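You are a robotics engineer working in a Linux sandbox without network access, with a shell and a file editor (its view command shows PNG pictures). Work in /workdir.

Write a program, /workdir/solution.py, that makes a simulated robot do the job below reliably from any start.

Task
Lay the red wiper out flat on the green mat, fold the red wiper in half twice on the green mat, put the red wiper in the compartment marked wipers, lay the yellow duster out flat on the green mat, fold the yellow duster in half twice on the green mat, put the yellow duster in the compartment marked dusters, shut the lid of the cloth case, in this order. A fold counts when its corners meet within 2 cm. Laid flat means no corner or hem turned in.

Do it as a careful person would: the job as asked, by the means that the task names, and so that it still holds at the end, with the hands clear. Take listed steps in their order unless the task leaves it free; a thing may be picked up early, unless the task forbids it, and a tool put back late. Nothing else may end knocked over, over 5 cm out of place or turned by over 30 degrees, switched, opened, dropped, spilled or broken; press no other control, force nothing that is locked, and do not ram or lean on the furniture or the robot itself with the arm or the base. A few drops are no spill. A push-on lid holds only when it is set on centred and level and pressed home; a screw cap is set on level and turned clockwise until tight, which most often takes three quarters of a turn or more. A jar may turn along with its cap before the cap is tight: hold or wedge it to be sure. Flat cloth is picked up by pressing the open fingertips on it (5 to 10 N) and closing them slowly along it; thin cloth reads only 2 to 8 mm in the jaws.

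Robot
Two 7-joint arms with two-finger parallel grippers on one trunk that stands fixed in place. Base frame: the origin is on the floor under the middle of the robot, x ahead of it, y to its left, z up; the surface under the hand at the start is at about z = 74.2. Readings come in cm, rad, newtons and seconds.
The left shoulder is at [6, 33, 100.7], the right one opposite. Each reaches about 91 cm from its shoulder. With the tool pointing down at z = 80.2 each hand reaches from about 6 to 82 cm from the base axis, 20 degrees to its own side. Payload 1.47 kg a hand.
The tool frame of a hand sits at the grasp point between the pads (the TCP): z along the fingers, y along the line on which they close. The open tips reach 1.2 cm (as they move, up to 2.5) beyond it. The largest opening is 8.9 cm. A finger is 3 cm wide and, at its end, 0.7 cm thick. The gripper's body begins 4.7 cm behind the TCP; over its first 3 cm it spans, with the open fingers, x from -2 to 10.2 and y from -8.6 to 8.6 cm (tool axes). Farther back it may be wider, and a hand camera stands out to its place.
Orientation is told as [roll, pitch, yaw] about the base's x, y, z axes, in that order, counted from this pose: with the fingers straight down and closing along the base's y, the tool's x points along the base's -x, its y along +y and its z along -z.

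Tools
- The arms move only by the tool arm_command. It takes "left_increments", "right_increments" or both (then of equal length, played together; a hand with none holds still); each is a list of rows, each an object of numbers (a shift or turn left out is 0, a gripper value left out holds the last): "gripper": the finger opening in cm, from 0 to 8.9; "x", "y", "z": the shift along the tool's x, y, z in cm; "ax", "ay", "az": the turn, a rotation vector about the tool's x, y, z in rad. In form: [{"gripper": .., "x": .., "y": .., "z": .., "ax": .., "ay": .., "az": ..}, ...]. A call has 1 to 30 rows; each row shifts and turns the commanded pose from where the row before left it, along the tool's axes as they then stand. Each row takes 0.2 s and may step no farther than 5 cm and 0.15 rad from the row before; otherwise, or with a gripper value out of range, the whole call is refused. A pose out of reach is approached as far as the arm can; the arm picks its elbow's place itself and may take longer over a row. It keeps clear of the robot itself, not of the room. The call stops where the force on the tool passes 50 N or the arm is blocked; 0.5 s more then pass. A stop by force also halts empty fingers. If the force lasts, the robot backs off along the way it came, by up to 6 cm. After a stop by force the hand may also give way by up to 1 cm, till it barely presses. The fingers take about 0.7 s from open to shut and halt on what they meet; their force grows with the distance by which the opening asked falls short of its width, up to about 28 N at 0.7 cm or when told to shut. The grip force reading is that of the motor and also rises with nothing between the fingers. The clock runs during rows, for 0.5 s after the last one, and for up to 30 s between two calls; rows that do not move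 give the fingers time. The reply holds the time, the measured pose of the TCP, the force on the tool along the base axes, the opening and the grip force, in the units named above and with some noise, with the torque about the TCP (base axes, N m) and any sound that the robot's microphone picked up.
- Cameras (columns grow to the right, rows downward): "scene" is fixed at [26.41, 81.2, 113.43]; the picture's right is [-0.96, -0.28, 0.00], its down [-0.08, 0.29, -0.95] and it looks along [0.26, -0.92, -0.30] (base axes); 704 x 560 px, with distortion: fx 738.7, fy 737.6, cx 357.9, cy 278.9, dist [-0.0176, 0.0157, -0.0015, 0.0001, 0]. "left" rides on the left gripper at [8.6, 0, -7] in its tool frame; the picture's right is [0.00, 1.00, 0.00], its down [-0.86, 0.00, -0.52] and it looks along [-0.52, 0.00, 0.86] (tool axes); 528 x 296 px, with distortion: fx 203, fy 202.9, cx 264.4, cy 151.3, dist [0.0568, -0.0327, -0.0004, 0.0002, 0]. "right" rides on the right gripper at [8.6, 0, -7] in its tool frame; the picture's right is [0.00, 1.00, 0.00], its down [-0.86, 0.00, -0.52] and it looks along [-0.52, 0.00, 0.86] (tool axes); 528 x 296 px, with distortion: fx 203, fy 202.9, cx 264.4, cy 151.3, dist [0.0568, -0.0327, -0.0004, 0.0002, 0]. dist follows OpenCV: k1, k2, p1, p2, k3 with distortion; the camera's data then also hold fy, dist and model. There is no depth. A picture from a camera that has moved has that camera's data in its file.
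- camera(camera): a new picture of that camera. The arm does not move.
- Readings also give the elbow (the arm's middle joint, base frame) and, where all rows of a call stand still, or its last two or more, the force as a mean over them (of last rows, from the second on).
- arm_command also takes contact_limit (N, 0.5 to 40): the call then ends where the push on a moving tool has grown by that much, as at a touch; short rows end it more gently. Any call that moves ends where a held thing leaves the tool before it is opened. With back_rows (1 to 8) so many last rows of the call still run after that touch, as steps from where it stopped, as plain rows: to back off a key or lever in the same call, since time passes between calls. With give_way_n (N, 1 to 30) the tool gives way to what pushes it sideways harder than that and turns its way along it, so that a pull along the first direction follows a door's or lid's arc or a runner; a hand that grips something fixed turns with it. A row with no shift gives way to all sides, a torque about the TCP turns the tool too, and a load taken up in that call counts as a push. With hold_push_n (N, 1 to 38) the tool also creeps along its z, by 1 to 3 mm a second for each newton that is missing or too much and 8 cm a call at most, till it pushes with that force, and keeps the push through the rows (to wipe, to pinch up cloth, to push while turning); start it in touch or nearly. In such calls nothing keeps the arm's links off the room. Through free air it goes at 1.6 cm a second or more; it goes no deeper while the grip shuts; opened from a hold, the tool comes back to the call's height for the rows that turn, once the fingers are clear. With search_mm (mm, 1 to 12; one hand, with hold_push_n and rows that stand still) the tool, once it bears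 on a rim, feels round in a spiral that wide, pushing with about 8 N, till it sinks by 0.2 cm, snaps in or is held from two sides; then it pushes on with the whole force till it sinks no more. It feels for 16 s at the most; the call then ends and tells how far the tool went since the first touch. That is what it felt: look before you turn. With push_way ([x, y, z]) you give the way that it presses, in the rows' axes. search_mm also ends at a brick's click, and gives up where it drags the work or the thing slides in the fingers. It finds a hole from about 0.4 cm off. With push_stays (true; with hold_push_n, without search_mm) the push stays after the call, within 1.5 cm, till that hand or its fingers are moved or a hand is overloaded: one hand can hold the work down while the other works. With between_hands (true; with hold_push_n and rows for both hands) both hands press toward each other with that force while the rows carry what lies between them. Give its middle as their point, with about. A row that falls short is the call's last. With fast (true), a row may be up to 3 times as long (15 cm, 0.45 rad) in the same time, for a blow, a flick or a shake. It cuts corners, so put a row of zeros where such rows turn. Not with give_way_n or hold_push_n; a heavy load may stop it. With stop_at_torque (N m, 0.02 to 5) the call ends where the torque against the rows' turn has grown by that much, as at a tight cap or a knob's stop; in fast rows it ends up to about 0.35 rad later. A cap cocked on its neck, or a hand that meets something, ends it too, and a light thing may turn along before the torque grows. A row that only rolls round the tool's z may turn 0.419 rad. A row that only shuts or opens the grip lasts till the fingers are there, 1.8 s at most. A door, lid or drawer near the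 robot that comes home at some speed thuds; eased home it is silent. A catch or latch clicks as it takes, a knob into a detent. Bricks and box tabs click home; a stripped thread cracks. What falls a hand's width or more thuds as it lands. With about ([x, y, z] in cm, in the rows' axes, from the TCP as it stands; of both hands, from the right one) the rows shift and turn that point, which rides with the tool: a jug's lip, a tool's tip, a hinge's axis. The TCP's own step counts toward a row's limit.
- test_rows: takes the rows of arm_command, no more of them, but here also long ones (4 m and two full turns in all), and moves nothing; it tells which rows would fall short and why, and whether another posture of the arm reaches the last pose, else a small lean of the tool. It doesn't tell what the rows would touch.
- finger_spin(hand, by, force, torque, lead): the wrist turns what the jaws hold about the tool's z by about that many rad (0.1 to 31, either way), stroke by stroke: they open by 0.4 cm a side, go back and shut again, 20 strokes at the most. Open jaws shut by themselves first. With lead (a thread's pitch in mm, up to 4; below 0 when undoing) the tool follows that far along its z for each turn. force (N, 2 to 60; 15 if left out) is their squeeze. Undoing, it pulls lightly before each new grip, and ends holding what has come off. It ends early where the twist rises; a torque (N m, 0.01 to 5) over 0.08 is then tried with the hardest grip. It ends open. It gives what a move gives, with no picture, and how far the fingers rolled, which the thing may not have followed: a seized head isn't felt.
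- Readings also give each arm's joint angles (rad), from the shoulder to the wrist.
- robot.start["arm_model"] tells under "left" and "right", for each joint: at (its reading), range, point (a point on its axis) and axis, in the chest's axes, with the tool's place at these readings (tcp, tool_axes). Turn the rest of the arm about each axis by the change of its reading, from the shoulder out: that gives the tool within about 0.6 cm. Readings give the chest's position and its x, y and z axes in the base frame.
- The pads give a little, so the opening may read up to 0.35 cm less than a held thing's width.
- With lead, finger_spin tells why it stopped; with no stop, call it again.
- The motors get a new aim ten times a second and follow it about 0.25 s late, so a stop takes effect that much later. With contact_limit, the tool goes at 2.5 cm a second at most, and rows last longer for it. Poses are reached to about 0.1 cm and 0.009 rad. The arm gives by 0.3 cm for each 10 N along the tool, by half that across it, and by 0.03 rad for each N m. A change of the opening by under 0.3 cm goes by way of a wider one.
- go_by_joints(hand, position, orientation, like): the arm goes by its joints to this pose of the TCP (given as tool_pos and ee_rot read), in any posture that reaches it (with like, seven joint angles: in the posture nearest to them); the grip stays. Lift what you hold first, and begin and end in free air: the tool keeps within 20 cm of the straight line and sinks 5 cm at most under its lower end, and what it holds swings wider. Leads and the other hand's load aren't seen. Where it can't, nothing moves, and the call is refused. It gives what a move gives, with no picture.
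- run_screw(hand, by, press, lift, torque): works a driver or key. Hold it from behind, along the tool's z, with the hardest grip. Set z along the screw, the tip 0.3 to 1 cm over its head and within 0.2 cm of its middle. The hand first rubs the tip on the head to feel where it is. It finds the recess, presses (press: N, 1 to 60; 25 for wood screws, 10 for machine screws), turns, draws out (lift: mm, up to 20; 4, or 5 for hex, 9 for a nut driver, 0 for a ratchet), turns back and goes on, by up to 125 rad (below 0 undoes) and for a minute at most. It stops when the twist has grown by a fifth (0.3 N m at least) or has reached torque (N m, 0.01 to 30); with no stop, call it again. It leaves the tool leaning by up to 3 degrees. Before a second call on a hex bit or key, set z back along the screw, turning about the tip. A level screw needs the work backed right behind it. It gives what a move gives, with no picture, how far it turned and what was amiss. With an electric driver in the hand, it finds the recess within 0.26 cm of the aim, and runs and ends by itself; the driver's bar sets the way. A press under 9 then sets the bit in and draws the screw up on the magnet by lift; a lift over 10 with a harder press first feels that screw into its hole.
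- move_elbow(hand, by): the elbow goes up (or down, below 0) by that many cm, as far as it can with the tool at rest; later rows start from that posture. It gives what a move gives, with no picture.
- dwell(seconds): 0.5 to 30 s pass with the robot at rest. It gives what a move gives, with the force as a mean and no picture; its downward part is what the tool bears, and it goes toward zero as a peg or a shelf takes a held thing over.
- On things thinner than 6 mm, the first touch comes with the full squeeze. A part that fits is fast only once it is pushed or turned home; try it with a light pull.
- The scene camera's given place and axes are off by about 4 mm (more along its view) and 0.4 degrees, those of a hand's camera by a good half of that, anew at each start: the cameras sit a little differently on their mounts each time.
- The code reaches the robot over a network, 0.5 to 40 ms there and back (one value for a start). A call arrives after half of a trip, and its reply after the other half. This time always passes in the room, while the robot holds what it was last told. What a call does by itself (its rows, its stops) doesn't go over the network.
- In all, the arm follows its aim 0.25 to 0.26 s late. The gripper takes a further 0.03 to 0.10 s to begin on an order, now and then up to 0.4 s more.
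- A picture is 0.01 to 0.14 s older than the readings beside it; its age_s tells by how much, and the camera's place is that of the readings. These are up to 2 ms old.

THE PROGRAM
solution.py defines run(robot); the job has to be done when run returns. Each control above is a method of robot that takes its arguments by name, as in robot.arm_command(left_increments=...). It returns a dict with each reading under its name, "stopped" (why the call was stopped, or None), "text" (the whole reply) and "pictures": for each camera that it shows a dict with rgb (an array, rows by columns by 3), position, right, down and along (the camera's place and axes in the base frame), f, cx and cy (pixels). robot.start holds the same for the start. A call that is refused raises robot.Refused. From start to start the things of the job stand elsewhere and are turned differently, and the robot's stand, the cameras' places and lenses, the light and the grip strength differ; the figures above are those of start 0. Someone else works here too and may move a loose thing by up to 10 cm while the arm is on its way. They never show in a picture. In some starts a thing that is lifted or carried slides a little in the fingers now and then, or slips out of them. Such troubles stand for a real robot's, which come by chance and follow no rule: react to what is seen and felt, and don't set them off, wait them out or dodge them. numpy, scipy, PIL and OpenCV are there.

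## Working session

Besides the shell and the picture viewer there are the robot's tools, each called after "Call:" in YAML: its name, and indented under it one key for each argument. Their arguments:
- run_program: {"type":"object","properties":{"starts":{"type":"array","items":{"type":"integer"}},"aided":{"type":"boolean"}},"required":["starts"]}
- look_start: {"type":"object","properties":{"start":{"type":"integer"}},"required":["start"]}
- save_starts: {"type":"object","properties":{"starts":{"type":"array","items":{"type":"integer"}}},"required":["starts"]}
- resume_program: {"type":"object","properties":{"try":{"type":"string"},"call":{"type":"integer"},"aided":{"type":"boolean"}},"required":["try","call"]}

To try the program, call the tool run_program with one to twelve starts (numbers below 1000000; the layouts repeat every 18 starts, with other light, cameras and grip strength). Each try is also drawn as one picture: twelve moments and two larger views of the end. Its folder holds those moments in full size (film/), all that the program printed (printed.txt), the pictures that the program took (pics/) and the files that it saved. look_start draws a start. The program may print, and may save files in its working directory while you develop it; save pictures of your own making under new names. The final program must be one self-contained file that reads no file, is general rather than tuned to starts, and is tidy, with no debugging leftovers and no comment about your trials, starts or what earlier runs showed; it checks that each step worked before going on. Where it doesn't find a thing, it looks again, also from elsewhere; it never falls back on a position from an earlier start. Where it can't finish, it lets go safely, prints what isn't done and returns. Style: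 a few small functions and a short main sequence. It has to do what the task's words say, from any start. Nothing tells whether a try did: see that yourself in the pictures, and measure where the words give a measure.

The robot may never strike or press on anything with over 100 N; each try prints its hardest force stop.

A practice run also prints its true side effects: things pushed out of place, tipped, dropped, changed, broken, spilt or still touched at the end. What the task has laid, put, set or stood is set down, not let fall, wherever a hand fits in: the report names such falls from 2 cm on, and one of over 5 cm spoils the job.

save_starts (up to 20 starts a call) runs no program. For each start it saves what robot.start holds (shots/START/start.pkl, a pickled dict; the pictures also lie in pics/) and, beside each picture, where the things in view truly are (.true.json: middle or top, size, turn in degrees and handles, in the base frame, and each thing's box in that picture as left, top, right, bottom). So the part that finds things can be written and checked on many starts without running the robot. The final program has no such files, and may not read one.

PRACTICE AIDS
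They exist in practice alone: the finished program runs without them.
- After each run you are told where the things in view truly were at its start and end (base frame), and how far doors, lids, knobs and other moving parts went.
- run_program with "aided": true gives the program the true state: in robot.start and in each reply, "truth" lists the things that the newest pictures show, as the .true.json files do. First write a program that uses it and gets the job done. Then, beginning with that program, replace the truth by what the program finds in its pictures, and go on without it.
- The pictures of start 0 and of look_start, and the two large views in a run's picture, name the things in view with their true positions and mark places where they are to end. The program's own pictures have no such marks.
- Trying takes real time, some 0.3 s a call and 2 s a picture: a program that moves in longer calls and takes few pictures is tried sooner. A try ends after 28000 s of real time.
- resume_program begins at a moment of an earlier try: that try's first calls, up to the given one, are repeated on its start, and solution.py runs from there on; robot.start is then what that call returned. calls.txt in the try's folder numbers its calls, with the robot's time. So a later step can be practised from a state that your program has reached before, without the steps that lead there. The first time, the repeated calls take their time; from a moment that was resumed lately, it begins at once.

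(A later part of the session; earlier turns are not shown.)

```bash
cd /workdir; cat src/b_case.py; cat src/spy.py; cat dev/x1.py
```

```text
# ---------------------------------------------------------------- the mat and the case

MAT_HALF = 21.0
CASE_HALF = np.array([9.7, 19.2])   # half its depth (front to hinge) and half its length
CASE_HEIGHT = 4.5
HINGE = np.array([9.9, 4.7])        # from the middle of the foot: backward, up
LID = 20.4
LID_OPEN = np.radians(110)


def find_mat(views):
    """The middle of the green mat, or None unless the pictures show all of its sides."""
    points = from_cells(np.argwhere(opened(sum(v.from_above(v.colour["green"]) for v in views) > 0.6, 7)))
    if len(points) * CELL ** 2 > 300:
        low, high = np.percentile(points, 0.1, axis=0), np.percentile(points, 99.9, axis=0)
        if np.abs((high - low) / 2 - MAT_HALF).max() < 1.5:
            return (low + high) / 2


def on_case(case, points):
    """Points (toward the hinge, along it, up) of a case at (x, y, turn), in the base frame."""
    points, back = np.asarray(points, float), way(case[2])
    return np.concatenate([case[:2] + points[..., :1] * back + points[..., 1:2] * leftward(back),
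                           TABLE - 0.1 + points[..., 2:]], -1)


def on_lid(angle, out, side):
    return np.array([HINGE[0] - out * np.cos(angle), side, HINGE[1] + out * np.sin(angle)])


def case_faces(angle):
    """The outlines of the case's foot, walls and lid, in its own frame."""
    ring = np.array([[-1, -1], [-1, 1], [1, 1], [1, -1]]) * CASE_HALF
    faces = [[[*p, 0] for p in ring]]
    faces += [[[*a, 0], [*b, 0], [*b, CASE_HEIGHT], [*a, CASE_HEIGHT]] for a, b in zip(ring, np.roll(ring, 1, 0))]
    faces += [[on_lid(angle, out, side * CASE_HALF[1]) for out, side in ((0, -1), (0, 1), (LID, 1), (LID, -1))]]
    faces = np.array(faces, float)
    share = np.linspace(0, 1, 6, endpoint=False)[:, None]
    return (faces[:, :, None] * (1 - share) + np.roll(faces, -1, 1)[:, :, None] * share).reshape(len(faces), -1, 3)


def case_evidence(view):
    """+1 where the picture shows the case or what lies in it, -1 where it shows something else."""
    blue = opened(view.colour["blue"], 3)
    outlines, _ = cv2.findContours(blue, cv2.RETR_EXTERNAL, cv2.CHAIN_APPROX_SIMPLE)
    solid = cv2.drawContours(np.zeros_like(blue), outlines, -1, 1, -1) > 0
    other = view.colour["pale"] | view.colour["green"]
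    return (np.where(solid, 1, np.where(other, -1, 0)) * view.clear).astype(np.float32)


def case_match(case, views, evidence, angle):
    """The pixels that speak for a case standing there less those against it, and all the pixels that speak."""
    faces = on_case(case, case_faces(angle))
    agreed = total = 0.0
    for view, signs in zip(views, evidence):
        drawn = np.zeros(signs.shape, np.uint8)
        for outline in view.pixels(faces)[0]:
            cv2.fillPoly(drawn, [np.int32(np.clip(outline, -2000, 2000) * 16)], 255, cv2.LINE_AA, 4)
        agreed += cv2.sumElems(drawn * signs)[0] / 255
        total += cv2.sumElems(drawn * np.abs(signs))[0] / 255
    return agreed, total


def rough_cases(views, evidence):
    """The few best places for the open case, from a coarse search of the whole table."""
    body = [[a, b, 2.0] for a in (-8, 0, 8) for b in (-17, -8, 0, 8, 17)]
    spots = np.array(body + [on_lid(LID_OPEN, out, b) for out in (9, 18) for b in (-17, -8, 0, 8, 17)])
    maps = {z: sum(v.from_above(e, TABLE + z) for v, e in zip(views, evidence)) for z in set(spots[:, 2])}
    places = np.stack(np.meshgrid(np.arange(34, 86, 1.5), np.arange(-70, 30, 1.5)), -1).reshape(-1, 2)
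    found = []
    for turn in np.radians(np.arange(0, 360, 10)):
        offsets = on_case(np.array([0, 0, turn]), spots)[:, :2]
        score = sum(maps[z][tuple(np.int32(to_cells(places + d)).T)] for d, z in zip(offsets, spots[:, 2]))
        found.append((score.max(), np.array([*places[score.argmax()], turn])))
    return [case for _, case in sorted(found, key=lambda f: -f[0])[:5]]


def fit_case(views, guesses=(), angle=LID_OPEN):
    """The (x, y, turn) of the case with its lid at an angle, or None unless the pictures bear it out."""
    evidence = [case_evidence(v) for v in views]

    def misfit(case):
        return -case_match(case, views, evidence, angle)[0]

    case = min([*guesses, *rough_cases(views, evidence)], key=misfit)
    for size in (3.0, 0.8):
        simplex = case + np.vstack([np.zeros(3), np.diag([size, size, size / 20])])
        case = minimize(misfit, case, method="Nelder-Mead", options={"initial_simplex": simplex, "xatol": 0.03, "fatol": 5}).x
    agreed, total = case_match(case, views, evidence, angle)
    seen = np.any([v.sample(v.clear, on_case(case, case_faces(angle)[:1])) > 0.5 for v in views], 0).mean()
    return case if agreed > 0.8 * max(total, 3000) and seen > 0.7 else None


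def survey(rig):
    """Finds the mat and the case."""
    views = [View(rig.robot.start["pictures"][h]) for h in HANDS] + [rig.look_down(LOOKOUTS[0], 54, CLEAR)]
    for spot in LOOKOUTS[1:]:
        views.append(rig.look_down(spot, 54, CLEAR))
        mat, case = find_mat(views), fit_case(views)
        if mat is not None and case is not None:
            return mat, case
    raise Trouble("the mat or the case is not to be seen")


def find_case(rig, guess):
    """Looks for the open case where it is thought to be, then all over the table."""
    views = []
    for spot in [guess[:2] + [4, 0], *LOOKOUTS]:
        views.append(rig.look_down(spot, 50, CLEAR))
        case = fit_case(views, [guess])
        if case is not None:
            return case
    raise Trouble("the open case is not to be seen")


def carry_case(rig, case, goal, turning_spot):
    """Lifts the case a little by its divider, turns it over a free spot and sets it down at the goal."""
    first, last = (aim("right", c[:2] + 2.0 * way(c[2]), TABLE + 4.4, c[2]) for c in (case, goal))
    rig.travel({"right": shifted(first, z=6)}, CLEAR, grip=2.8)
    view = rig.look("right")
    agreed, total = case_match(case, [view], [case_evidence(view)], LID_OPEN)
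    if agreed < 0.8 * total or not rig.move({"right": [first]}, contact_limit=8):
        raise Trouble("the case is no longer where it was seen")
    rig.grip(["right"], 0)
    rig.rise(["right"], 1.3, 6)
    if not rig.holds("right") or rig.state["right_ft_force"][2] > -4:
        raise Trouble("the case has not come up with the hand")
    route = [pose(turning_spot, first[2], p[3]) for p in (first, last) if abs(last[3] - first[3]) > 0.4] + [last]
    rig.move({"right": [shifted(p, z=1.3) for p in route]}, 15)
    rig.move({"right": [shifted(last, z=-0.2)]}, contact_limit=14)
    rig.grip(["right"], 2.0)
    rig.rise(["right"], 7)


def move_case(rig, mat, case, goal):
    """Carries the case till it is seen to stand at the goal. The array `case` follows its place."""
    for _ in range(4):
        case[:] = find_case(rig, case)
        if np.linalg.norm(case[:2] - goal[:2]) < 2 and abs(wrapped(case[2] - goal[2])) < 0.2:
            return
        carry_case(rig, case, goal, np.array([max(mat[0], 50), mat[1] - 35]))
        case[:] = goal
    raise Trouble("the case does not get to its place")


def lid_hold(case, angle, heading):
    """The pose and the opening with which the lid's edge, at an angle, lies against the front finger."""
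    back = way(case[2])
    opening = np.interp(angle, np.radians([45, 70]), [8.9, 4.0])
    edge = on_case(case, on_lid(angle, LID, 0) + [max(0, LID * np.cos(angle) - LID + 0.9), 0, 0])
    p = within_reach("right", pose(edge[:2] + opening / 2 * back, edge[2], heading, 0.15 * back * (angle < 1)))
    frame = axes(p)
    rear = frame[:, 1] * np.sign(frame[:2, 1] @ back)
    overlap = 3.0 if angle > 1 else min(3.0, opening * (np.tan(angle) + rear[2]) - 0.8)
    slack = np.interp(angle, np.radians([70, 90]), [0, 2.0])
    p[:3] = edge + (opening / 2 - slack) * rear + (overlap - tips(opening)) * frame[:, 2]
    return p, opening


def shut_lid(rig, case):
    """Takes the lid's edge between the open fingers and leads it down; checks that the case is shut."""
    if fit_case([rig.look_down(case[:2] + [4, 0], 50, CLEAR)], [case]) is not None or not is_shut(rig, case):
        case[:] = find_case(rig, case)
        choices = [aim("right", case[:2], 0, case[2] + turn) for turn in (np.pi / 2, -np.pi / 2)]
        heading = min(choices, key=lambda p: abs(twist("right", p)))[3]
        holds = [lid_hold(case, angle, heading) for angle in np.radians(np.r_[110:30:-5, 30:-1:-2.5])]
        rig.travel({"right": shifted(holds[0][0], z=7)}, CLEAR, grip=6.0)
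        if not rig.move({"right": [holds[0][0]]}, contact_limit=6):
            raise Trouble("the lid is not where it was seen")
        rig.command({"right": [row_between(a, b, opening) for (a, _), (b, opening) in zip(holds, holds[1:])]})
        rig.rise(["right"], 8, 8)
        if not is_shut(rig, case):
            raise Trouble("the lid is not shut")


def is_shut(rig, case):
    """Whether the case is seen with its lid down and no cloth showing."""
    view = rig.look_down(case[:2] + [4, 0], 50, CLEAR)
    found = fit_case([view], [case], angle=0.0)
    return found is not None and max(view.sample(view.colour[c], on_case(found, case_faces(0.0))).mean() for c in ("red", "yellow")) < 0.05




# ================================================================ development hooks
import os, time, glob, builtins, traceback
START = int(os.getcwd().split('start')[-1].split('_')[0]) if 'start' in os.getcwd() else -1
def _r(x):
    if isinstance(x, (np.ndarray, float, np.floating)): return np.round(x, 2).tolist()
    if isinstance(x, (tuple, list)): return [_r(y) for y in x]
    if isinstance(x, Outline): return f'area={x.area:.0f} whole={x.whole} mid={_r(x.middle)} size={_r(x.size(np.array([1., .3])))} flaw={x.flaw():.2f}'
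    if isinstance(x, dict): return {k: _r(v) for k, v in x.items()}
    return x
def log(*a):
    with open('log.txt', 'a') as f: builtins.print(*[_r(x) for x in a], file=f)
def print(*a):
    log('PRINT', *a)
    if a[0].startswith(('Done', 'Giving')): builtins.print(a[0][:150])
class Spy:
    def __init__(self, robot):
        self.r = robot; self.start = robot.start; self.Refused = robot.Refused; self.n = 0; self.t0 = time.time(); self.truth = {}
    def __getattr__(self, name):
        def call(**kw):
            r = getattr(self.r, name)(**kw); self.n += 1
            for t in r.get('truth') or []: self.truth[t['name']] = t
            if name == 'camera':
                log(f'#{self.n} pic', max(glob.glob('pics/*.png'), key=lambda f: int(f[5:].split('_')[0])), *([] if kw['camera'] == 'scene' else [Rig.where(RIG, kw['camera']), RIG.opening(kw['camera'])]))
            elif 'time_s' in r:
                hs = [h for h in HANDS if h + '_increments' in kw or kw.get('hand') == h] or HANDS
                log(f"#{self.n} t={r['time_s']} real={time.time()-self.t0:.0f}", *[f"{h[0]}:{r[h+'_tool_pos']} f={r[h+'_ft_force']} w={r[h+'_gripper_width']} j7={r[h+'_joint angles'][6]}" for h in hs], str(r['stopped'] or '')[:110], *[l for l in r['text'].split('\n') if 'sound' in l or 'short' in l or 'heard' in l])
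            return r
        return call
def _wrap(name, enter):
    f = globals()[name]
    def g(*a, **k):
        if enter: log('>>', name)
        out = f(*a, **k)
        if not enter: log('==', name, out)
        return out
    g.__name__ = name; globals()[name] = g
for _n in 'find_cloth find_edge bared_width fit_case find_mat is_shut'.split(): _wrap(_n, False)
for _n in 'carry_case open_up lay_out unroll lay_flat fold_first fold_second fold_down stow shut_lid put_away'.split(): _wrap(_n, True)
_init = Rig.__init__
def _rig_init(self, robot):
    global RIG
    RIG = self; _init(self, Spy(robot))
Rig.__init__ = _rig_init
_true = View.true_up
def _true_up(self, p, opening):
    before = np.array(self.camera['position']); _true(self, p, opening); log('== true_up', (self.camera['position'] - before) @ axes(p))
View.true_up = _true_up
_run = run
def run(robot):
    try: (experiment if 'experiment' in globals() else _run)(robot)
    except Exception:
        log('CRASH', traceback.format_exc()); builtins.print(traceback.format_exc()[-300:])

def experiment(robot):
    rig = Rig(robot)
    mat, home = persist(rig, survey)
    case = home.copy()
    colour, sense = (("red", 1), ("yellow", -1))[START % 2]
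    spot = mat + [0.0, 38.0]
    try:
        persist(rig, move_case, mat, case, np.array([*(mat - [2, 47]), -np.pi / 2]))
        lay_flat(rig, mat, colour, spot)
        persist(rig, fold_first, mat, colour, spot, tries=2)
        persist(rig, fold_second, mat, colour, spot, sense, tries=2)
        persist(rig, stow, mat, colour, spot, sense, case, tries=2)
    except (Spoilt, Trouble) as e:
        log('FAILED', e); rig.retreat()
    persist(rig, move_case, mat, case, home - [*(1.5 * outward("right", home)), 0])
    persist(rig, shut_lid, case, tries=2)
    rig.retreat()
```

```bash
cd /workdir; cat src/c_cloth.py
```

```text
# ---------------------------------------------------------------- cloth: seeing

SIDE = 29.7   # a cloth's side


class Outline:
    """The outline of a cloth, seen from above."""

    STEP = 0.25

    def __init__(self, view, colour, z):
        _, parts, stats, _ = cv2.connectedComponentsWithStats(opened(view.from_above(view.colour[colour], z) > 0.5, 3))
        self.cover = parts == 1 + np.argmax(np.r_[stats[1:, cv2.CC_STAT_AREA], 0])
        self.area = self.cover.sum() * CELL ** 2
        self.found = self.whole = self.area > 100
        if not self.found:
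            return
        hidden = view.from_above(view.clear, z) < 0.5
        self.whole = not (hidden & (cv2.dilate(self.cover.astype(np.uint8), np.ones((3, 3))) > 0)).any()
        edge = max(cv2.findContours(self.cover.astype(np.uint8), cv2.RETR_EXTERNAL, cv2.CHAIN_APPROX_NONE)[0], key=len)
        edge = gaussian_filter1d(from_cells(edge[:, 0, ::-1]), 1.0, axis=0, mode="wrap")
        run = np.concatenate([[0], np.cumsum(np.linalg.norm(np.diff(edge, axis=0), axis=1))])
        self.edge = np.stack([np.interp(np.arange(0, run[-1], self.STEP), run, e) for e in edge.T], 1)
        self.middle = from_cells(np.argwhere(self.cover).mean(0))

    def corners(self, widest=2.65):
        """The places where the outline juts out."""
        k = int(4.0 / self.STEP)
        before, after = np.roll(self.edge, k, 0) - self.edge, np.roll(self.edge, -k, 0) - self.edge
        sense = np.sign(cross(self.edge, np.roll(self.edge, -1, 0)).sum())
        angle = np.arctan2(sense * cross(after, before), (after * before).sum(1)) % (2 * np.pi)
        sharpest = (angle == minimum_filter1d(angle, k + 1, mode="wrap")) & (angle < widest)
        return [Corner(self.edge[i], way(bearing(after[i]) + sense * angle[i] / 2), angle[i]) for i in np.flatnonzero(sharpest)]

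    def inward(self, a, b):
        """The direction into the cloth, square to the line from a to b."""
        return leftward(unit(b - a)) * np.sign(cross(b - a, self.middle - a))

    def straying(self, a, b):
        """How far the cloth stands out beyond the line from a to b, plus how far its edge falls short of it."""
        out = (a - self.edge) @ self.inward(a, b)
        slot = np.int32(((self.edge - a) @ unit(b - a)) // 2)
        short = [-out[slot == s].max() for s in range(int(np.linalg.norm(b - a) // 2)) if (slot == s).any()]
        return out.max() + np.mean(np.maximum(short, 0))

    def frame(self):
        """Where the corners would be if the middle parts of the four sides ran on straight."""
        box, lines = np.array(cv2.boxPoints(cv2.minAreaRect(np.float32(self.edge))), float), []
        for a, b in zip(box, np.roll(box, -1, 0)):
            share, off = (self.edge - a) @ (b - a) / ((b - a) @ (b - a)), np.abs(cross(unit(b - a), self.edge - a))
            near = self.edge[(abs(share - 0.5) < 0.3) & (off < 4)]
            fit = cv2.fitLine(np.float32(near if len(near) > 5 else [a, b]), cv2.DIST_HUBER, 0, 0.01, 0.01).ravel()
            lines.append((fit[2:], fit[:2]))
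        return np.array([p + u * cross(q - p, v) / cross(u, v) for (p, u), (q, v) in zip(lines, np.roll(lines, 1, 0))], float)

    def ends(self, direction):
        """The frame's corners: the two that lie toward a direction, then the other two; the left one first."""
        frame = self.frame()
        frame = frame[np.argsort(-frame @ direction)]
        return np.array([pair[np.argsort(-cross(direction, pair))] for pair in (frame[:2], frame[2:])])

    def size(self, direction):
        """The distances between the middles of opposite sides, along a direction and across it."""
        ends = self.ends(direction)
        return np.array([np.linalg.norm(np.diff(ends.mean(axis), axis=0)) for axis in (1, 0)])

    def flaw(self):
        """By how much the worst side is too short, or the worst corner or hem is turned in."""
        frame = self.frame()
        sides = np.roll(frame, -1, 0) - frame
        points = frame + np.linspace(0, 1, 12)[:, None, None] * sides
        missing = np.linalg.norm(points[..., None, :] - self.edge, axis=-1).min(-1)
        return max(np.abs(SIDE - np.linalg.norm(sides, axis=1)).max(), missing.max())

    def overhang(self, mat):
        return np.abs(self.edge - mat).max() - MAT_HALF

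    def covers(self, points):
        return self.cover[tuple(np.moveaxis(np.int32(np.clip(to_cells(points) + 0.5, 0, np.array(MAP_SHAPE) - 1)), -1, 0))]

    def seat(self, tip, inward, opening):
        """The spot nearest to a tip where both open fingertips, closing inward, stand on the cloth."""
        turn = np.array([inward, leftward(inward)])
        spots = tip + np.stack(np.meshgrid(np.arange(0, 8, 0.2), np.arange(-5, 5, 0.2)), -1).reshape(-1, 2) @ turn
        sole = np.array([[opening / 2 + out, side] for out in (0.3, 0.9) for side in np.linspace(-1.5, 1.5, 7)])
        shares = [self.covers(spots[:, None] + sign * sole @ turn).mean(1) for sign in (1, -1)]
        return spots[np.argmin(np.linalg.norm(spots - tip, axis=1) + 50 * np.maximum(0.8 - np.minimum(*shares), 0))]


def find_cloth(rig, colour, spot, distance, height=LOW, z=TABLE + 0.3):
    """A cloth's whole outline; it is sought at a spot first, then all over the table."""
    for place, away in [(spot, distance)] + [(p, 54) for p in LOOKOUTS]:
        cloth = Outline(rig.look_down(place, away, height), colour, z)
        if cloth.found and not cloth.whole:
            cloth = Outline(rig.look_down(cloth.middle + [3, 0], min(away + 12, 56), CLEAR), colour, z)
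        if cloth.found:
            return cloth
        height = CLEAR
    raise Trouble(f"the {colour} cloth is not to be seen")


def find_edge(view, colour, spot, out, length, z=TABLE + 0.2):
    """The cloth's edge that passes a spot and faces outward, measured in a close picture."""
    s, t = np.arange(-7, 5, 0.05)[:, None], np.arange(-length / 2 - 5, length / 2 + 5, 0.1)
    points = level(spot + s[..., None] * out + t[:, None] * leftward(out), z)
    cover, clear = view.sample(view.colour[colour], points) > 0.5, view.sample(view.clear, points) > 0.5
    border = cover[:-6] & ~cover[1:-5] & ~cover[6:] & clear[6:]
    front = np.where(border, s[:-6], -np.inf).max(0)
    known = np.isfinite(front) & (np.abs(t) < length / 2 - 2)
    if known.sum() > 4 * length:
        slope, offset = theilslopes(front[known], t[known], method="joint")[:2]
        band = np.abs(offset + slope * t - 1.7 - s) < 1
        inside = t[(cover & band).sum(0) > 20]
        if len(inside) and abs(np.ptp(inside) - length) < 4 and abs(inside[0] + inside[-1]) < 5:
            middle = (inside[0] + inside[-1]) / 2
            bulge = (front - offset - slope * t)[known][np.argsort(np.abs(t[known] - middle))[:50]]
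            return Edge(spot + (offset + slope * middle + np.median(bulge)) * out + middle * leftward(out),
                        unit(leftward(out) + slope * out), np.ptp(inside))
    raise Trouble("the cloth's edge is not where it was seen")


def bared_width(view, edge):
    """How much of the lower layer shows at the middle of an edge; the upper hem draws a dark line on it."""
    depth, t = np.arange(0, 4.2, 0.05), np.arange(-2, 2, 0.1)
    points = level(edge.middle + depth[:, None, None] * leftward(edge.along) + t[:, None] * edge.along, TABLE + 0.3)
    dip = gaussian_filter(np.log(view.sample(view.rgb[..., 0], points) + 1), (3, 3), order=(2, 0)) * 9
    dip[(depth < 0.7) | (depth > 3.6)] = 0
    lined = dip.max(0) > 0.02
    return np.percentile(depth[dip.argmax(0)][lined], 35) + 0.15 if lined.mean() > 0.5 else 0.0


# ---------------------------------------------------------------- cloth: handling

PINCH_Z = TABLE + TIP + 0.3
PINCH = 4.0   # the opening from which cloth is pinched


def clearance(left, right):
    """The gap between the two arms with their hands and cameras, seen from above."""
    share = np.linspace(0, 1, 25)[:, None]
    parts = []
    for hand, p in zip(HANDS, (left, right)):
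        arm = SHOULDER[hand][:2] + share * (p[:2] - SHOULDER[hand][:2])
        body = p[:2] + np.array([[-9, 0], [-5, 0], [0, 5], [0, -5]]) @ [way(p[3]), leftward(way(p[3]))]
        parts.append((np.vstack([arm, body]), np.r_[np.full(len(arm), 6.0), np.full(len(body), 3.5)]))
    (a, ra), (b, rb) = parts
    return (np.linalg.norm(a[:, None] - b, axis=-1) - ra[:, None] - rb).min()


def grasps_at(hand, xy, inward):
    """The grasps in which a hand can pinch at a spot with its jaws along a direction, the easier one first."""
    grasps = [Grasp(aim(hand, xy, PINCH_Z, bearing(inward) + side * np.pi / 2), side) for side in (1, -1)]
    return sorted((g for g in grasps if abs(twist(hand, g.pose)) < 2.7 and 22 < stretch(hand, g.pose) < 65.5),
                  key=lambda g: abs(twist(hand, g.pose)))


def best_pair(lefts, rights):
    """The cost of the most comfortable pair of grasps for the two hands, and that pair."""
    pairs = [(max(0, 6 - gap) ** 2 / 8 + 0.15 * (abs(twist("left", a.pose)) + abs(twist("right", b.pose))), {"left": a, "right": b})
             for a in lefts for b in rights for gap in [clearance(a.pose, b.pose)] if gap > 1.5 and a.pose[1] > b.pose[1] - 12]
    return cheapest(pairs)


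def cheapest(options):
    return min(options, key=lambda option: option[0], default=(np.inf, None))


def hover(rig, poses, opening, above=3.5, height=LOW):
    rig.travel({h: shifted(p, z=above) for h, p in poses.items()}, height, grip=opening)


def descend(rig, poses):
    """Brings hovering hands straight over their poses, then down to them."""
    rig.move({h: [shifted(p, z=min(1.5, rig.where(h)[2] - p[2])), p] for h, p in poses.items()}, 10)


def stroke(rig, grasps, first, last, force):
    """Opens or shuts the fingers slowly while they press on the cloth."""
    widths = np.linspace(first, last, int(abs(last - first) / 0.4) + 1)
    rig.command({h: [{}, {}] + [{"gripper": float(b), "y": float(g.side * (b - a) / 2), "z": float(tips(a) - tips(b))}
                                for a, b in zip(widths, widths[1:])] for h, g in grasps.items()}, hold_push_n=force)


def slide(rig, poses, shift, force=5.0):
    """Presses the fingertips on the cloth and draws its top layer along."""
    descend(rig, poses)
    steps = int(np.linalg.norm(shift) / 0.5) + 1
    rig.command({h: [{}] * 3 + [row_between(p, shifted(p, shift / steps))] * steps + [{}] for h, p in poses.items()}, hold_push_n=force)


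def check_hold(rig, hands):
    if not all(map(rig.holds, hands)):
        raise Trouble("a hand has no cloth")


def pinch(rig, grasps, opening=PINCH, force=7.0):
    """Pinches up the cloth under hovering hands."""
    descend(rig, {h: g.pose for h, g in grasps.items()})
    stroke(rig, grasps, opening, 0, force)
    rig.rise(grasps, 2.5, 5, grip=0)
    check_hold(rig, grasps)


def pick(rig, grasps, opening=PINCH):
    hover(rig, {h: g.pose for h, g in grasps.items()}, opening, 6)
    pinch(rig, grasps, opening)


class Pair:
    """Both hands, moved as one with the cloth between them. Its angle is square to the line through the hands."""

    def __init__(self, rig):
        self.rig = rig
        self.poses = {h: rig.where(h) for h in HANDS}
        gap = (self.poses["left"] - self.poses["right"])[:2]
        self.centre, self.span = self.poses["right"][:2] + gap / 2, np.linalg.norm(gap)
        self.angle = wrapped(bearing(gap) - np.pi / 2)

    def paths(self, stages, angle, span=None):
        """The hands' poses for stages (centre, height of the fingertips), at an angle or at a list of angles."""
        paths = {h: [] for h in HANDS}
        for (centre, height), angle in zip(stages, np.broadcast_to(angle, len(stages))):
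            turn = np.array([way(angle - self.angle), leftward(way(angle - self.angle))])
            for hand, p in self.poses.items():
                xy = centre + (p[:2] - self.centre) @ turn * (span or self.span) / self.span
                paths[hand].append(pose(xy, TABLE + TIP + height, p[3] + angle - self.angle, p[4:] @ turn))
        return paths

    def carry(self, stages, angle, speed, span=None, **options):
        self.rig.move(self.paths(stages, angle, span), speed, grip=0, **options)
        check_hold(self.rig, HANDS)

    def bring(self, goal, angle, heights, speed):
        """Lifts the cloth to the first height, and turns it on its way to a goal, which it reaches at the second."""
        shares = np.array([0, 0.33, 0.67, 1])
        self.carry([(self.centre + (goal - self.centre) * s, np.interp(s, [0, 0.5], heights)) for s in shares],
                   self.angle + (angle - self.angle) * shares, speed)

    def lay(self, goal, angle, sense, track, speed=9.0):
        """Lays the hanging halves down, trailing, along a track of (distance past the goal, height); lets go and tips the fold over."""
        stages = [(goal + sense * past * way(angle), height) for past, height in track]
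        self.carry(stages[:-1], angle, speed)
        self.rig.grip(HANDS, 2.0)
        self.rig.move(self.paths([stages[-1], (stages[-1][0], 11)], angle), 7)


# ---------------------------------------------------------------- laying out

def work_spot(mat, slack):
    """The place nearest to both arms among those within a slack of the mat's middle."""
    return np.clip([50.0, -2.0], mat - slack, mat + slack)


def open_up(rig, mat, colour, cloth, last_hold):
    """Draws the heap out over the mat by a tip, and takes a second hold at the widest point of its side."""
    corners = sorted(cloth.corners(), key=lambda c: 6 * abs(c.angle - np.pi / 2) - np.linalg.norm(c.point - last_hold))
    grasps = [g for c in corners for g in grasps_at("left", cloth.seat(c.point, c.inward, 4.8), c.inward)
              if g.pose[0] + max(9, -12 * np.cos(g.pose[3])) < mat[0] + 33]
    if not grasps:
        raise Trouble("the cloth is out of the left hand's reach")
    first, direction = grasps[0], way(0.7)
    end = np.minimum(mat + [17, 15], [65, 14])
    pick(rig, {"left": first}, 4.8)
    last_hold[:] = end
    heading = bearing(direction) + np.pi / 2
    track = [pose(end - 38 * s * direction, TABLE + TIP + 1.5 + 38.5 * s, heading) for s in (1, 0.75, 0.5, 0.25, 0)]
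    rig.move({"left": [shifted(rig.where("left"), z=22)] + track}, 20, grip=0)
    check_hold(rig, ["left"])
    rig.travel({"right": aim("right", end - 20 * direction - [1.7, 4], TABLE + 36.5, np.pi, (0.35, 0))}, grip=8.9)
    kite, options = Outline(rig.look("right"), colour, TABLE + 0.3), []
    for corner in kite.corners(widest=2.8) if kite.found else []:
        apart, inward = np.linalg.norm(corner.point - end), kite.inward(corner.point, end)
        cost, pair = best_pair([Grasp(rig.where("left"), first.side)], grasps_at("right", kite.seat(corner.point, inward, PINCH), inward))
        if apart > 19 and pair:
            cost += abs(apart - 25) / 4 + 2 * abs(corner.angle - np.pi / 2) - abs(cross(direction, corner.point - end)) / 3
            options.append((cost, pair))
    if not options:
        raise Trouble("the cloth offers no second hold")
    pair = cheapest(options)[1]
    pick(rig, {"right": pair["right"]})
    return pair


def trailing_side(cloth, sense, holds):
    """Grasps at the ends of the stretch of outline that looks most like a whole side and was laid down first."""
    corners, options = cloth.corners(), []
    rear = min(sense * c.point[0] for c in corners)
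    for a in corners:
        for b in corners:
            apart, behind = np.linalg.norm(a.point - b.point), sense * a.point[0] - rear
            if 18 < apart < 1.2 * SIDE and behind <= min(sense * b.point[0] - rear, 6):
                inward = cloth.inward(a.point, b.point)
                spots = [cloth.seat(c.point, inward, PINCH) for c in (a, b)]
                cost, pair = cheapest([best_pair(grasps_at("left", p, inward), grasps_at("right", q, inward)) for p, q in (spots, spots[::-1])])
                cost += (abs(apart - SIDE) + behind) / 4 + cloth.straying(a.point, b.point) / 2
                cost += 1.5 * abs(a.angle - np.pi / 2) + abs(b.angle - np.pi / 2) + any(np.linalg.norm(b.point - p) < 8 for p in holds)
                options.append((cost, pair))
    return cheapest(options)[1]


def lay_out(rig, grasps, centre, sense):
    """Lifts the cloth by both hands, pulls it taut and lays it down, drawing it along x; tells where the hands let go."""
    pair, ahead = Pair(rig), np.array([sense, 0.0])
    start = centre - 15.7 * ahead
    pair.bring(start, 0.0, (14, 34), 20)
    pair.carry([(start, 34)], 0.0, 2.5, max(pair.span, SIDE + 3), contact_limit=2.5)
    track = [(start + past * ahead, height) for past, height in ((2, 27), (12, 18), (22, 9), (31, 0.7))]
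    pair.carry(track, 0.0, 20, Pair(rig).span - 0.6)
    holds = [rig.where(h)[:2] for h in HANDS]
    stroke(rig, grasps, 0.2, PINCH + 2, 4.0)
    rig.rise(HANDS, 8)
    return holds


def unroll(rig, cloth, sense):
    """Slides the cloth back by its trailing corners, which unrolls what is turned under at its other end."""
    corners = cloth.ends(np.array([-sense, 0.0]))[0][::-sense]
    across = unit(corners[0] - corners[1])
    back = sense * leftward(across)
    poses = {h: aim(h, corner - 2.0 * back - side * 2.5 * across, PINCH_Z, bearing(-side * across))
             for h, corner, side in zip(HANDS, corners, (1, -1))}
    hover(rig, poses, 0.3, 5)
    slide(rig, poses, 6.5 * back, 6.0)
    rig.rise(HANDS, 6, 10, grip=2.0)


def lay_flat(rig, mat, colour, spot):
    """Works the cloth till it is seen to lie flat on the mat. The array `spot` follows its place."""
    centre, sense, holds, lays, flaw, last_hold = work_spot(mat, 3.5), 1, [], 0, np.inf, None
    for _ in range(20):
        try:
            cloth = find_cloth(rig, colour, spot, 44 if lays else 52)
            spot[:], before, flaw = cloth.middle, flaw, cloth.flaw()
            if flaw < 1.0 and cloth.overhang(mat) < 0:
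                return
            room = MAT_HALF + (sense * (cloth.edge - mat)[:, 0]).min()
            if lays and cloth.area > 700 and room > 3 and 1.0 <= flaw < before - 0.7:
                unroll(rig, cloth, sense)
                spot[0] -= 4 * sense
                continue
            grasps = trailing_side(cloth, sense, holds) if lays and (lays < 5 or cloth.area > 700) else None
            if grasps:
                pick(rig, grasps)
                left, right = (g.pose[:2] for g in grasps.values())
                sense = -1 if cross(left - right, cloth.middle - right) < 0 else 1
            else:
                last_hold = cloth.middle if last_hold is None else last_hold
                lays, sense, spot[:] = 0, 1, centre
                grasps = open_up(rig, mat, colour, cloth, last_hold)
            holds = lay_out(rig, grasps, centre, sense)
            lays, flaw, spot[:] = lays + 1, np.inf, centre + [4 * sense, 0]
        except Trouble as trouble:
            print(f"laying out the {colour} cloth: {trouble}; going on")
            rig.retreat()
    raise Trouble(f"the {colour} cloth does not come to lie flat")


# ---------------------------------------------------------------- folding and stowing

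LEAD = 0.55                    # the half that lands on top gains twice this much, so it is taken that much shorter
STRIP = np.radians(60)         # the way the first fold faces, at which both arms have room for the second
FOLD_TRACK = [(-8.5, 12), (-2.5, 7), (3.5, 2), (5.5, 0.8), (8.5, 1.5)]
STOW_TRACK = [(-7, 14), (-6.3, 11), (-1.3, 7), (3.2, 3), (5.2, 1.5), (7, 2.3)]


def fold_down(rig, goal, angle, sense):
    pair = Pair(rig)
    pair.bring(goal - sense * 10.5 * way(angle), angle, (16.5, 16.5), 10)
    pair.lay(goal, angle, sense, FOLD_TRACK)


def fold_first(rig, mat, colour, spot):
    """Folds the flat cloth into a strip."""
    cloth = find_cloth(rig, colour, spot, 44)
    if cloth.flaw() > 1.6:
        raise Spoilt("it no longer lies flat")
    middles = dict(zip(HANDS, cloth.ends(np.array([0.0, 1.0])).mean(1)))
    across = unit(middles["left"] - middles["right"])
    outs = {"left": across, "right": -across}

    def poses():
        return {h: aim(h, middles[h] - 2.0 * outs[h] + LEAD * leftward(across), PINCH_Z, bearing(across)) for h in HANDS}

    spot[:] = cloth.middle
    hover(rig, poses(), PINCH)
    middles = {h: find_edge(rig.look_closely(h), colour, middles[h], outs[h], SIDE).middle for h in HANDS}
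    pinch(rig, {h: Grasp(p, 0) for h, p in poses().items()})
    spot[:] = work_spot(mat, np.array([3.0, 5.0]))
    fold_down(rig, spot, STRIP, 1)


def bare_hem(rig, colour, spot, inward):
    """Slides the strip's upper layer back till a fingertip fits on the lower hem; gives that edge and the width bared."""
    hold = aim("right", spot + 3.5 * inward, PINCH_Z, bearing(inward))
    hover(rig, {"right": hold}, PINCH + 0.4)
    for _ in range(5):
        view = rig.look_closely("right")
        edge = find_edge(view, colour, spot, -inward, SIDE)
        bared = bared_width(view, edge)
        if 1.4 < bared < 2.5:
            return edge, bared
        press = pose(edge.middle + (bared + 2.0) * inward, PINCH_Z + 0.1, hold[3])
        slide(rig, {"right": press}, (1.9 - bared + 0.5 * np.sign(1.9 - bared)) * inward)
        rig.move({"right": [shifted(rig.where("right"), z=1.5), shifted(hold, z=3.5)]}, 8)
    raise Spoilt("its lower hem cannot be bared")


def fold_second(rig, mat, colour, spot, sense):
    """Folds the strip into a packet whose new fold faces along x, in the given sense.

    On the mat a pinch takes the top layer alone. So the open edge is pinched up by its bared lower hem,
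    the upper layer is slid home over the ridge that this leaves, and the ridge is then taken with both layers.
    """
    strip = find_cloth(rig, colour, spot, 38)
    width, length = strip.size(way(STRIP))
    if not (SIDE / 2 - 0.9 < width < SIDE / 2 + 1.0 and abs(length - SIDE) < 1.3):
        raise Spoilt("its first fold is off")
    spot[:] = strip.middle
    fold, hem = strip.ends(way(STRIP)).mean(1)
    inward = unit(fold - hem)
    lead = sense * LEAD * leftward(inward)
    edge, bared = bare_hem(rig, colour, hem, inward)

    def on_hem(depth, z=0.1):
        return aim("right", edge.middle + lead + depth * inward, PINCH_Z + z, bearing(inward))

    def on_fold(middle):
        return aim("left", middle + lead - 0.6 * inward, PINCH_Z + 0.1, bearing(-inward))

    rig.move({"right": [on_hem(bared - 1.9, 3.5)]})
    hover(rig, {"left": on_fold(fold)}, PINCH + 0.4)
    poses = {"left": on_fold(find_edge(rig.look_closely("left"), colour, fold, inward, SIDE, TABLE + 0.4).middle),
             "right": on_hem(bared - 1.9)}
    descend(rig, poses)
    stroke(rig, {h: Grasp(p, 0) for h, p in poses.items()}, PINCH + 0.4, 0, 8.0)
    check_hold(rig, HANDS)
    rig.move({"right": [on_hem(bared - 1.9, 0.3)]}, 5)
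    rig.grip(["right"], PINCH)
    rig.move({"right": [on_hem(bared - 1.9, 0.9), on_hem(bared - 0.1, 0.9)]}, 5)
    slide(rig, {"right": on_hem(bared - 0.1, 0.2)}, -(bared + 0.2) * inward)
    rig.move({"right": [on_hem(-0.2, 0.9), on_hem(1.2, 0.9), on_hem(1.2, 0.6)]}, 5)
    rig.grip(HANDS, 0)
    rig.move({h: [shifted(rig.where(h), z=TABLE + 5.2 - rig.where(h)[2])] for h in HANDS}, 5, grip=0)
    check_hold(rig, HANDS)
    spot[:] = np.clip([47.5, 10.0], mat - 11.5, mat + 11.5)
    fold_down(rig, spot - [sense, 0], 0.0, sense)


def find_packet(rig, colour, spot, height=LOW, z=TABLE + 0.6):
    """The twice folded cloth's outline, if its layers cover one another."""
    packet = find_cloth(rig, colour, spot, 26 if height == LOW else 34, height, z)
    spot[:] = packet.middle
    if np.abs(packet.size(np.array([1.0, 0.0])) - SIDE / 2).max() > 1.6 or packet.area < 190:
        raise Spoilt("its corners do not meet")
    return packet


def stow(rig, mat, colour, spot, sense, case):
    """Fetches the case, with the cloth's compartment next to the packet, and lays the packet in."""
    packet = find_packet(rig, colour, spot, CLEAR if case[1] > mat[1] - 40 else LOW)
    move_case(rig, mat, case, np.array([max(mat[0] - 13.5, 45), packet.edge[:, 1].min() - 22.5, np.pi * (sense > 0)]))
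    middles = dict(zip(HANDS, find_packet(rig, colour, spot, CLEAR).ends(np.array([0.0, 1.0])).mean(1)))
    across = unit(middles["left"] - middles["right"])
    ahead = -sense * leftward(across)

    def grasps(left, right):
        across = unit(left - right)
        ahead = -sense * leftward(across)
        return {h: Grasp(aim(h, (left + right) / 2 - 0.85 * ahead + side * 6.4 * across, PINCH_Z + 0.5, bearing(-side * across),
                             -0.1 * ahead - side * 0.07 * across), sense * side) for h, side in zip(HANDS, (1, -1))}

    rough = grasps(*(middles[h] + SIDE / 4 * ahead for h in HANDS))
    hover(rig, {h: g.pose for h, g in rough.items()}, 3.8, 4, CLEAR)
    edges = [find_edge(rig.look_closely(h), colour, middles[h], side * across, SIDE / 2, TABLE + 0.5) for h, side in zip(HANDS, (1, -1))]
    pinch(rig, grasps(*(e.middle + e.along * np.sign(e.along @ ahead) * e.length / 2 for e in edges)), 3.8, 8.0)
    pair, angle = Pair(rig), wrapped(2 * case[2]) / 2
    spot[:] = on_case(case, [0, -sense * CASE_HALF[1] / 2, 0])[:2]
    pair.carry([(pair.centre - back * ahead, height) for back, height in ((2, 8), (6, 14), (8, 20))], pair.angle, 10)
    pair.carry([(spot - sense * 5 * way(angle), 20)], angle, 10)
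    pair.lay(spot, angle, sense, STOW_TRACK, 7)
    target = spot.copy()
    if np.abs(find_packet(rig, colour, spot, CLEAR, TABLE + 1.0).edge - target).max() > CASE_HALF[0] + 0.5:
        raise Spoilt("it does not lie within its compartment")


# ---------------------------------------------------------------- the job

def put_away(rig, mat, case, colour, sense):
    """Lays a cloth out, folds it twice and stows it; begins anew if it loses its shape on the way."""
    spot = mat + [0.0, 38.0]
    for _ in range(4):
        try:
            persist(rig, move_case, mat, case, np.array([*(mat - [2, 47]), -np.pi / 2]))
            lay_flat(rig, mat, colour, spot)
            persist(rig, fold_first, mat, colour, spot)
            persist(rig, fold_second, mat, colour, spot, sense)
            persist(rig, stow, mat, colour, spot, sense, case)
            return
        except Spoilt as spoilt:
            print(f"the {colour} cloth: {spoilt}; laying it out anew")
            rig.retreat()
    raise Trouble(f"the {colour} cloth keeps losing its shape")


def run(robot):
    rig = Rig(robot)
    undone = ["fold and stow the red wiper", "fold and stow the yellow duster", "put the case back and shut its lid"]
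    try:
        mat, home = persist(rig, survey)
        case = home.copy()
        for colour, sense in (("red", 1), ("yellow", -1)):
            put_away(rig, mat, case, colour, sense)
            undone.pop(0)
        persist(rig, move_case, mat, case, home - [*(1.5 * outward("right", home)), 0])
        persist(rig, shut_lid, case)
        print("Done: both cloths are folded and in the shut case.")
    except (Trouble, robot.Refused) as trouble:
        print(f"Giving up, as {trouble}. Not done: {'; '.join(undone)}.")
    rig.retreat()
```

```bash
cd /workdir; nproc; free -g; ls runs | tail -20; cat dev/flow.sh dev/cl.py dev/corners.py dev/load.py dev/t7.py; ls dev
```

```text
2
               total        used        free      shared  buff/cache   available
Mem:               3           0           3           0           0           3
Swap:              0           0           0
014_start9
015_start9
016_start9
017_start9
018_start9
019_start9
020_start9
021_start9
022_start0
022_start1
022_start10
022_start11
022_start2
022_start3
022_start4
022_start5
022_start6
022_start7
022_start8
022_start9
#!/bin/bash
# flow.sh RUN [starts]: one paragraph per start
cd /workdir; r=$1; shift; ss="$@"; [ -z "$ss" ] && ss=$(ls -d runs/${r}_start* | sed 's/.*start//' | sort -n)
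for s in $ss; do echo "--- $s"; python3 - runs/${r}_start$s/log.txt <<'PY'
import sys,re
out=[];n=0
for l in open(sys.argv[1]):
    l=l.rstrip()
    if l.startswith('#'):
        n=l.split()[0]
        m=re.search(r'(force on the tool[^;]*|blocked[^;]*|passed[^;]*|thud[^.]*|left the[^.]*)',l)
        if m and 'contact' not in l: out.append(f'[{n} {m.group(1)[:40]}]')
    elif l.startswith('>>'): out.append(l[3:]+n)
    elif l.startswith(('PRINT','FAILED','CRASH')): out.append('<'+l[:110]+'>')
    elif l.startswith('== find_cloth'):
        m=re.search(r'area=(\d+).*size=(.*) flaw=(.*)',l); out.append(f'({m.group(1)} {m.group(2)} {m.group(3)})')
    elif l.startswith('== bared'): out.append('bared'+l[14:])
print(' '.join(out))
PY
done
# cl.py COLS R SC spec...   spec = run_start:sel  sel = comma list of indices into find_cloth results, or step name (first find_cloth(s) after step), 'all'
import sys,re
sys.path.insert(0,'/workdir/dev'); exec(open('/workdir/dev/load.py').read()); exec(open('/workdir/src/a_core.py').read())
def top(f,c,z,R=10,sc=40,label='',sharp=1.2):
    v=View(load(f)); s=np.arange(R,-R,-1/sc)
    P=np.dstack([c[0]+s[:,None]+0*s[None],c[1]+s[None]+0*s[:,None],np.full((len(s),len(s)),z)])
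    im=np.dstack([v.sample(v.camera['rgb'][...,i],P) for i in range(3)])
    g=im.mean(-1,keepdims=True); im=im+sharp*(g-cv2.GaussianBlur(g,(0,0),sc*.4)[...,None])
    im=np.uint8(np.clip(im,0,255)).copy()
    for k in range(0,int(2*R),2): cv2.line(im,(int(k*sc),0),(int(k*sc),6),(255,255,255));cv2.line(im,(0,int(k*sc)),(6,int(k*sc)),(255,255,255))
    cv2.putText(im,label,(10,22),0,.5,(255,255,255))
    return im
def finds(run):
    out=[];step=''
    for l in open(f'/workdir/runs/{run}/log.txt'):
        m=re.match(r'#(\d+) pic (\S+)',l)
        if m: n,pic=m.groups()
        if l.startswith('>>'): step=l.split()[1]
        if l.startswith('== find_cloth'):
            m=re.search(r'mid=\[(.*?), (.*?)\].*flaw=(.*)',l); out.append((step,n,f'/workdir/runs/{run}/{pic}',(float(m.group(1)),float(m.group(2))),m.group(3)))
    return out
if __name__=='__main__':
    cols,R,sc=int(sys.argv[1]),float(sys.argv[2]),float(sys.argv[3]); tiles=[]
    for spec in sys.argv[4:]:
        run,sel=spec.split(':'); run=run.replace('_','_start'); F=finds(run)
        for k in sel.split(','):
            L=F if k=='all' else [F[int(k)]] if re.match(r'-?\d+$',k) else F[slice(*[int(x) if x else None for x in k.split('~')])] if '~' in k else [f for f in F if f[0]==k]
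            for step,n,pic,c,flaw in L: tiles.append(top(pic,c,TABLE+(0.6 if R<13 else .3),R,sc,f'{run} #{n} {step} {flaw}'))
    grid(tiles,cols,'/workdir/dev/m.png')
# corners.py spec... : zoom on the four corners of find_cloth pictures
import sys; A=sys.argv[1:]
exec(open('/workdir/dev/cl.py').read().split("if __name__")[0]); exec(open('/workdir/src/b_case.py').read()); exec(open('/workdir/src/c_cloth.py').read())
tiles=[]
for spec in A:
    run,sel=spec.split(':'); run=run.replace('_','_start'); F=finds(run)
    for k in sel.split(','):
        step,n,pic,c,flaw=[f for f in F if f[1]==k][0]
        v=View(load(pic)); o=min((Outline(v,col,TABLE+.3) for col in ('red','yellow')),key=lambda o: np.linalg.norm(o.middle-c) if o.found else 1e9)
        for p in o.ends(np.array([1.,0])).reshape(-1,2): tiles.append(top(pic,p+2*unit(c-p),TABLE+.3,4.5,24,f'{run[4:]} #{n} {np.linalg.norm(o.edge-p,axis=1).min():.2f}',.5))
grid(tiles,8,'/workdir/dev/m.png')
import json, glob, numpy as np
from PIL import Image
def load(png):
    d=json.load(open(png[:-4]+'.json')); d={k:(np.array(v) if isinstance(v,list) else v) for k,v in d.items()}
    d['rgb']=np.array(Image.open(png).convert('RGB')); return d
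def grid(tiles,cols,out='dev/m.png'):
    import cv2
    h=max(t.shape[0] for t in tiles); w=max(t.shape[1] for t in tiles)
    T=[np.pad(t,((0,h-t.shape[0]),(0,w-t.shape[1]),(0,0))) for t in tiles]
    while len(T)%cols: T.append(np.zeros_like(T[0]))
    cv2.imwrite(out,np.vstack([np.hstack(T[i:i+cols]) for i in range(0,len(T),cols)])[...,::-1])
import json,glob,sys
exec(open('src/a_core.py').read()); exec(open('src/b_case.py').read())
LID=20.9
def cases():
    for s in range(18):
        c=None
        for f in glob.glob(f'shots/{s}/**/*.true.json',recursive=True):
            d=json.load(open(f)); d=d if isinstance(d,list) else d['things']
            for t in d:
                if t['name']=='cloth case': c=np.array([*t['centre'][:2],np.radians(t['yaw'])])
                if t['name']=='cloth case lid' and c is None:
                    back=np.array(t['handles'][0][:2])-t['pivot'][:2]; c=np.array([*(t['pivot'][:2]-9.9*unit(back)),bearing(back)])
        yield s,c
def frame_pose(hand,place,frame,near=None):
    lean = unit(frame[:2, 2]) * np.arccos(np.clip(-frame[2, 2], -1, 1))
    upright = Rotation.from_rotvec([-lean[1], lean[0], 0]).as_matrix() @ frame
    return aim(hand,place,place[2],bearing(-upright[:2,0]),lean)
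def path(hand,case,side,slant,flip):
    out=[]
    for a in np.radians(np.r_[110:-1:-10]):
        if side==0:
            c=on_lid(a,LID,0); e=np.array([0,1.,0]); z=np.array([np.interp(a,[0.3,1.57],[0.9,0]),slant,-1])
        else:
            c=on_lid(a,LID-3,side*19.2); e=on_lid(a,1,0)-on_lid(a,0,0); z=np.array([slant,-side*1.0,-1])
        P=on_case(case,[c,c+e,c+z]); c=P[0]; e=P[1]-c; z=unit(P[2]-c)
        y=flip*unit(np.cross(e,z)); F=np.column_stack([np.cross(y,z),y,z])
        out.append(frame_pose(hand,c,F))
    out=np.array(out); out[:,3]=np.unwrap(out[:,3]); return out
if __name__=='__main__':
  for s,c in cases():
    c[:2]-=1.5*outward('right',c)
    line=f'{s} {np.round(c[:2])} {np.degrees(c[2]):.0f}: '
    for hand in HANDS[::-1]:
      for side in (0,1,-1):
        ok=[]
        for slant in (0,.5,-.5,1,-1,1.5,-1.5):
            for flip in (1,-1):
                P=path(hand,c,side,slant,flip); st=[stretch(hand,p) for p in P]; tw=[abs(twist(hand,p)) for p in P]
                if max(st)<63 and min(st)>27 and max(tw)<2.7: ok.append((slant,round(max(tw),1)))
        line+=f'{hand[0]}{side}:{ok[0] if ok else "-"} '
    print(line)
b.sh
base.py
cl.py
close.py
corners.py
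dbg.py
e1.py
e10.py
e11.py
e12.py
e13.py
e14.py
e15.py
e16.py
e17.py
e18.py
e2.py
e3.py
e4.py
e5.py
e6.py
e7.py
e8.py
e9.py
flow.sh
kin.py
lab.py
last.py
load.py
m.png
m1.png
mont.py
p1_core.py
p2_case.py
p3_cloth.py
setup.py
sheet.py
sheet0.png
sheet1.png
sheet2.png
show.sh
sum.sh
t2.py
t3.py
t5.py
t6.py
t7.py
t_case.py
top.py
tops.py
truths.py
v0.py
v1.py
x1.py
zoom.py
```

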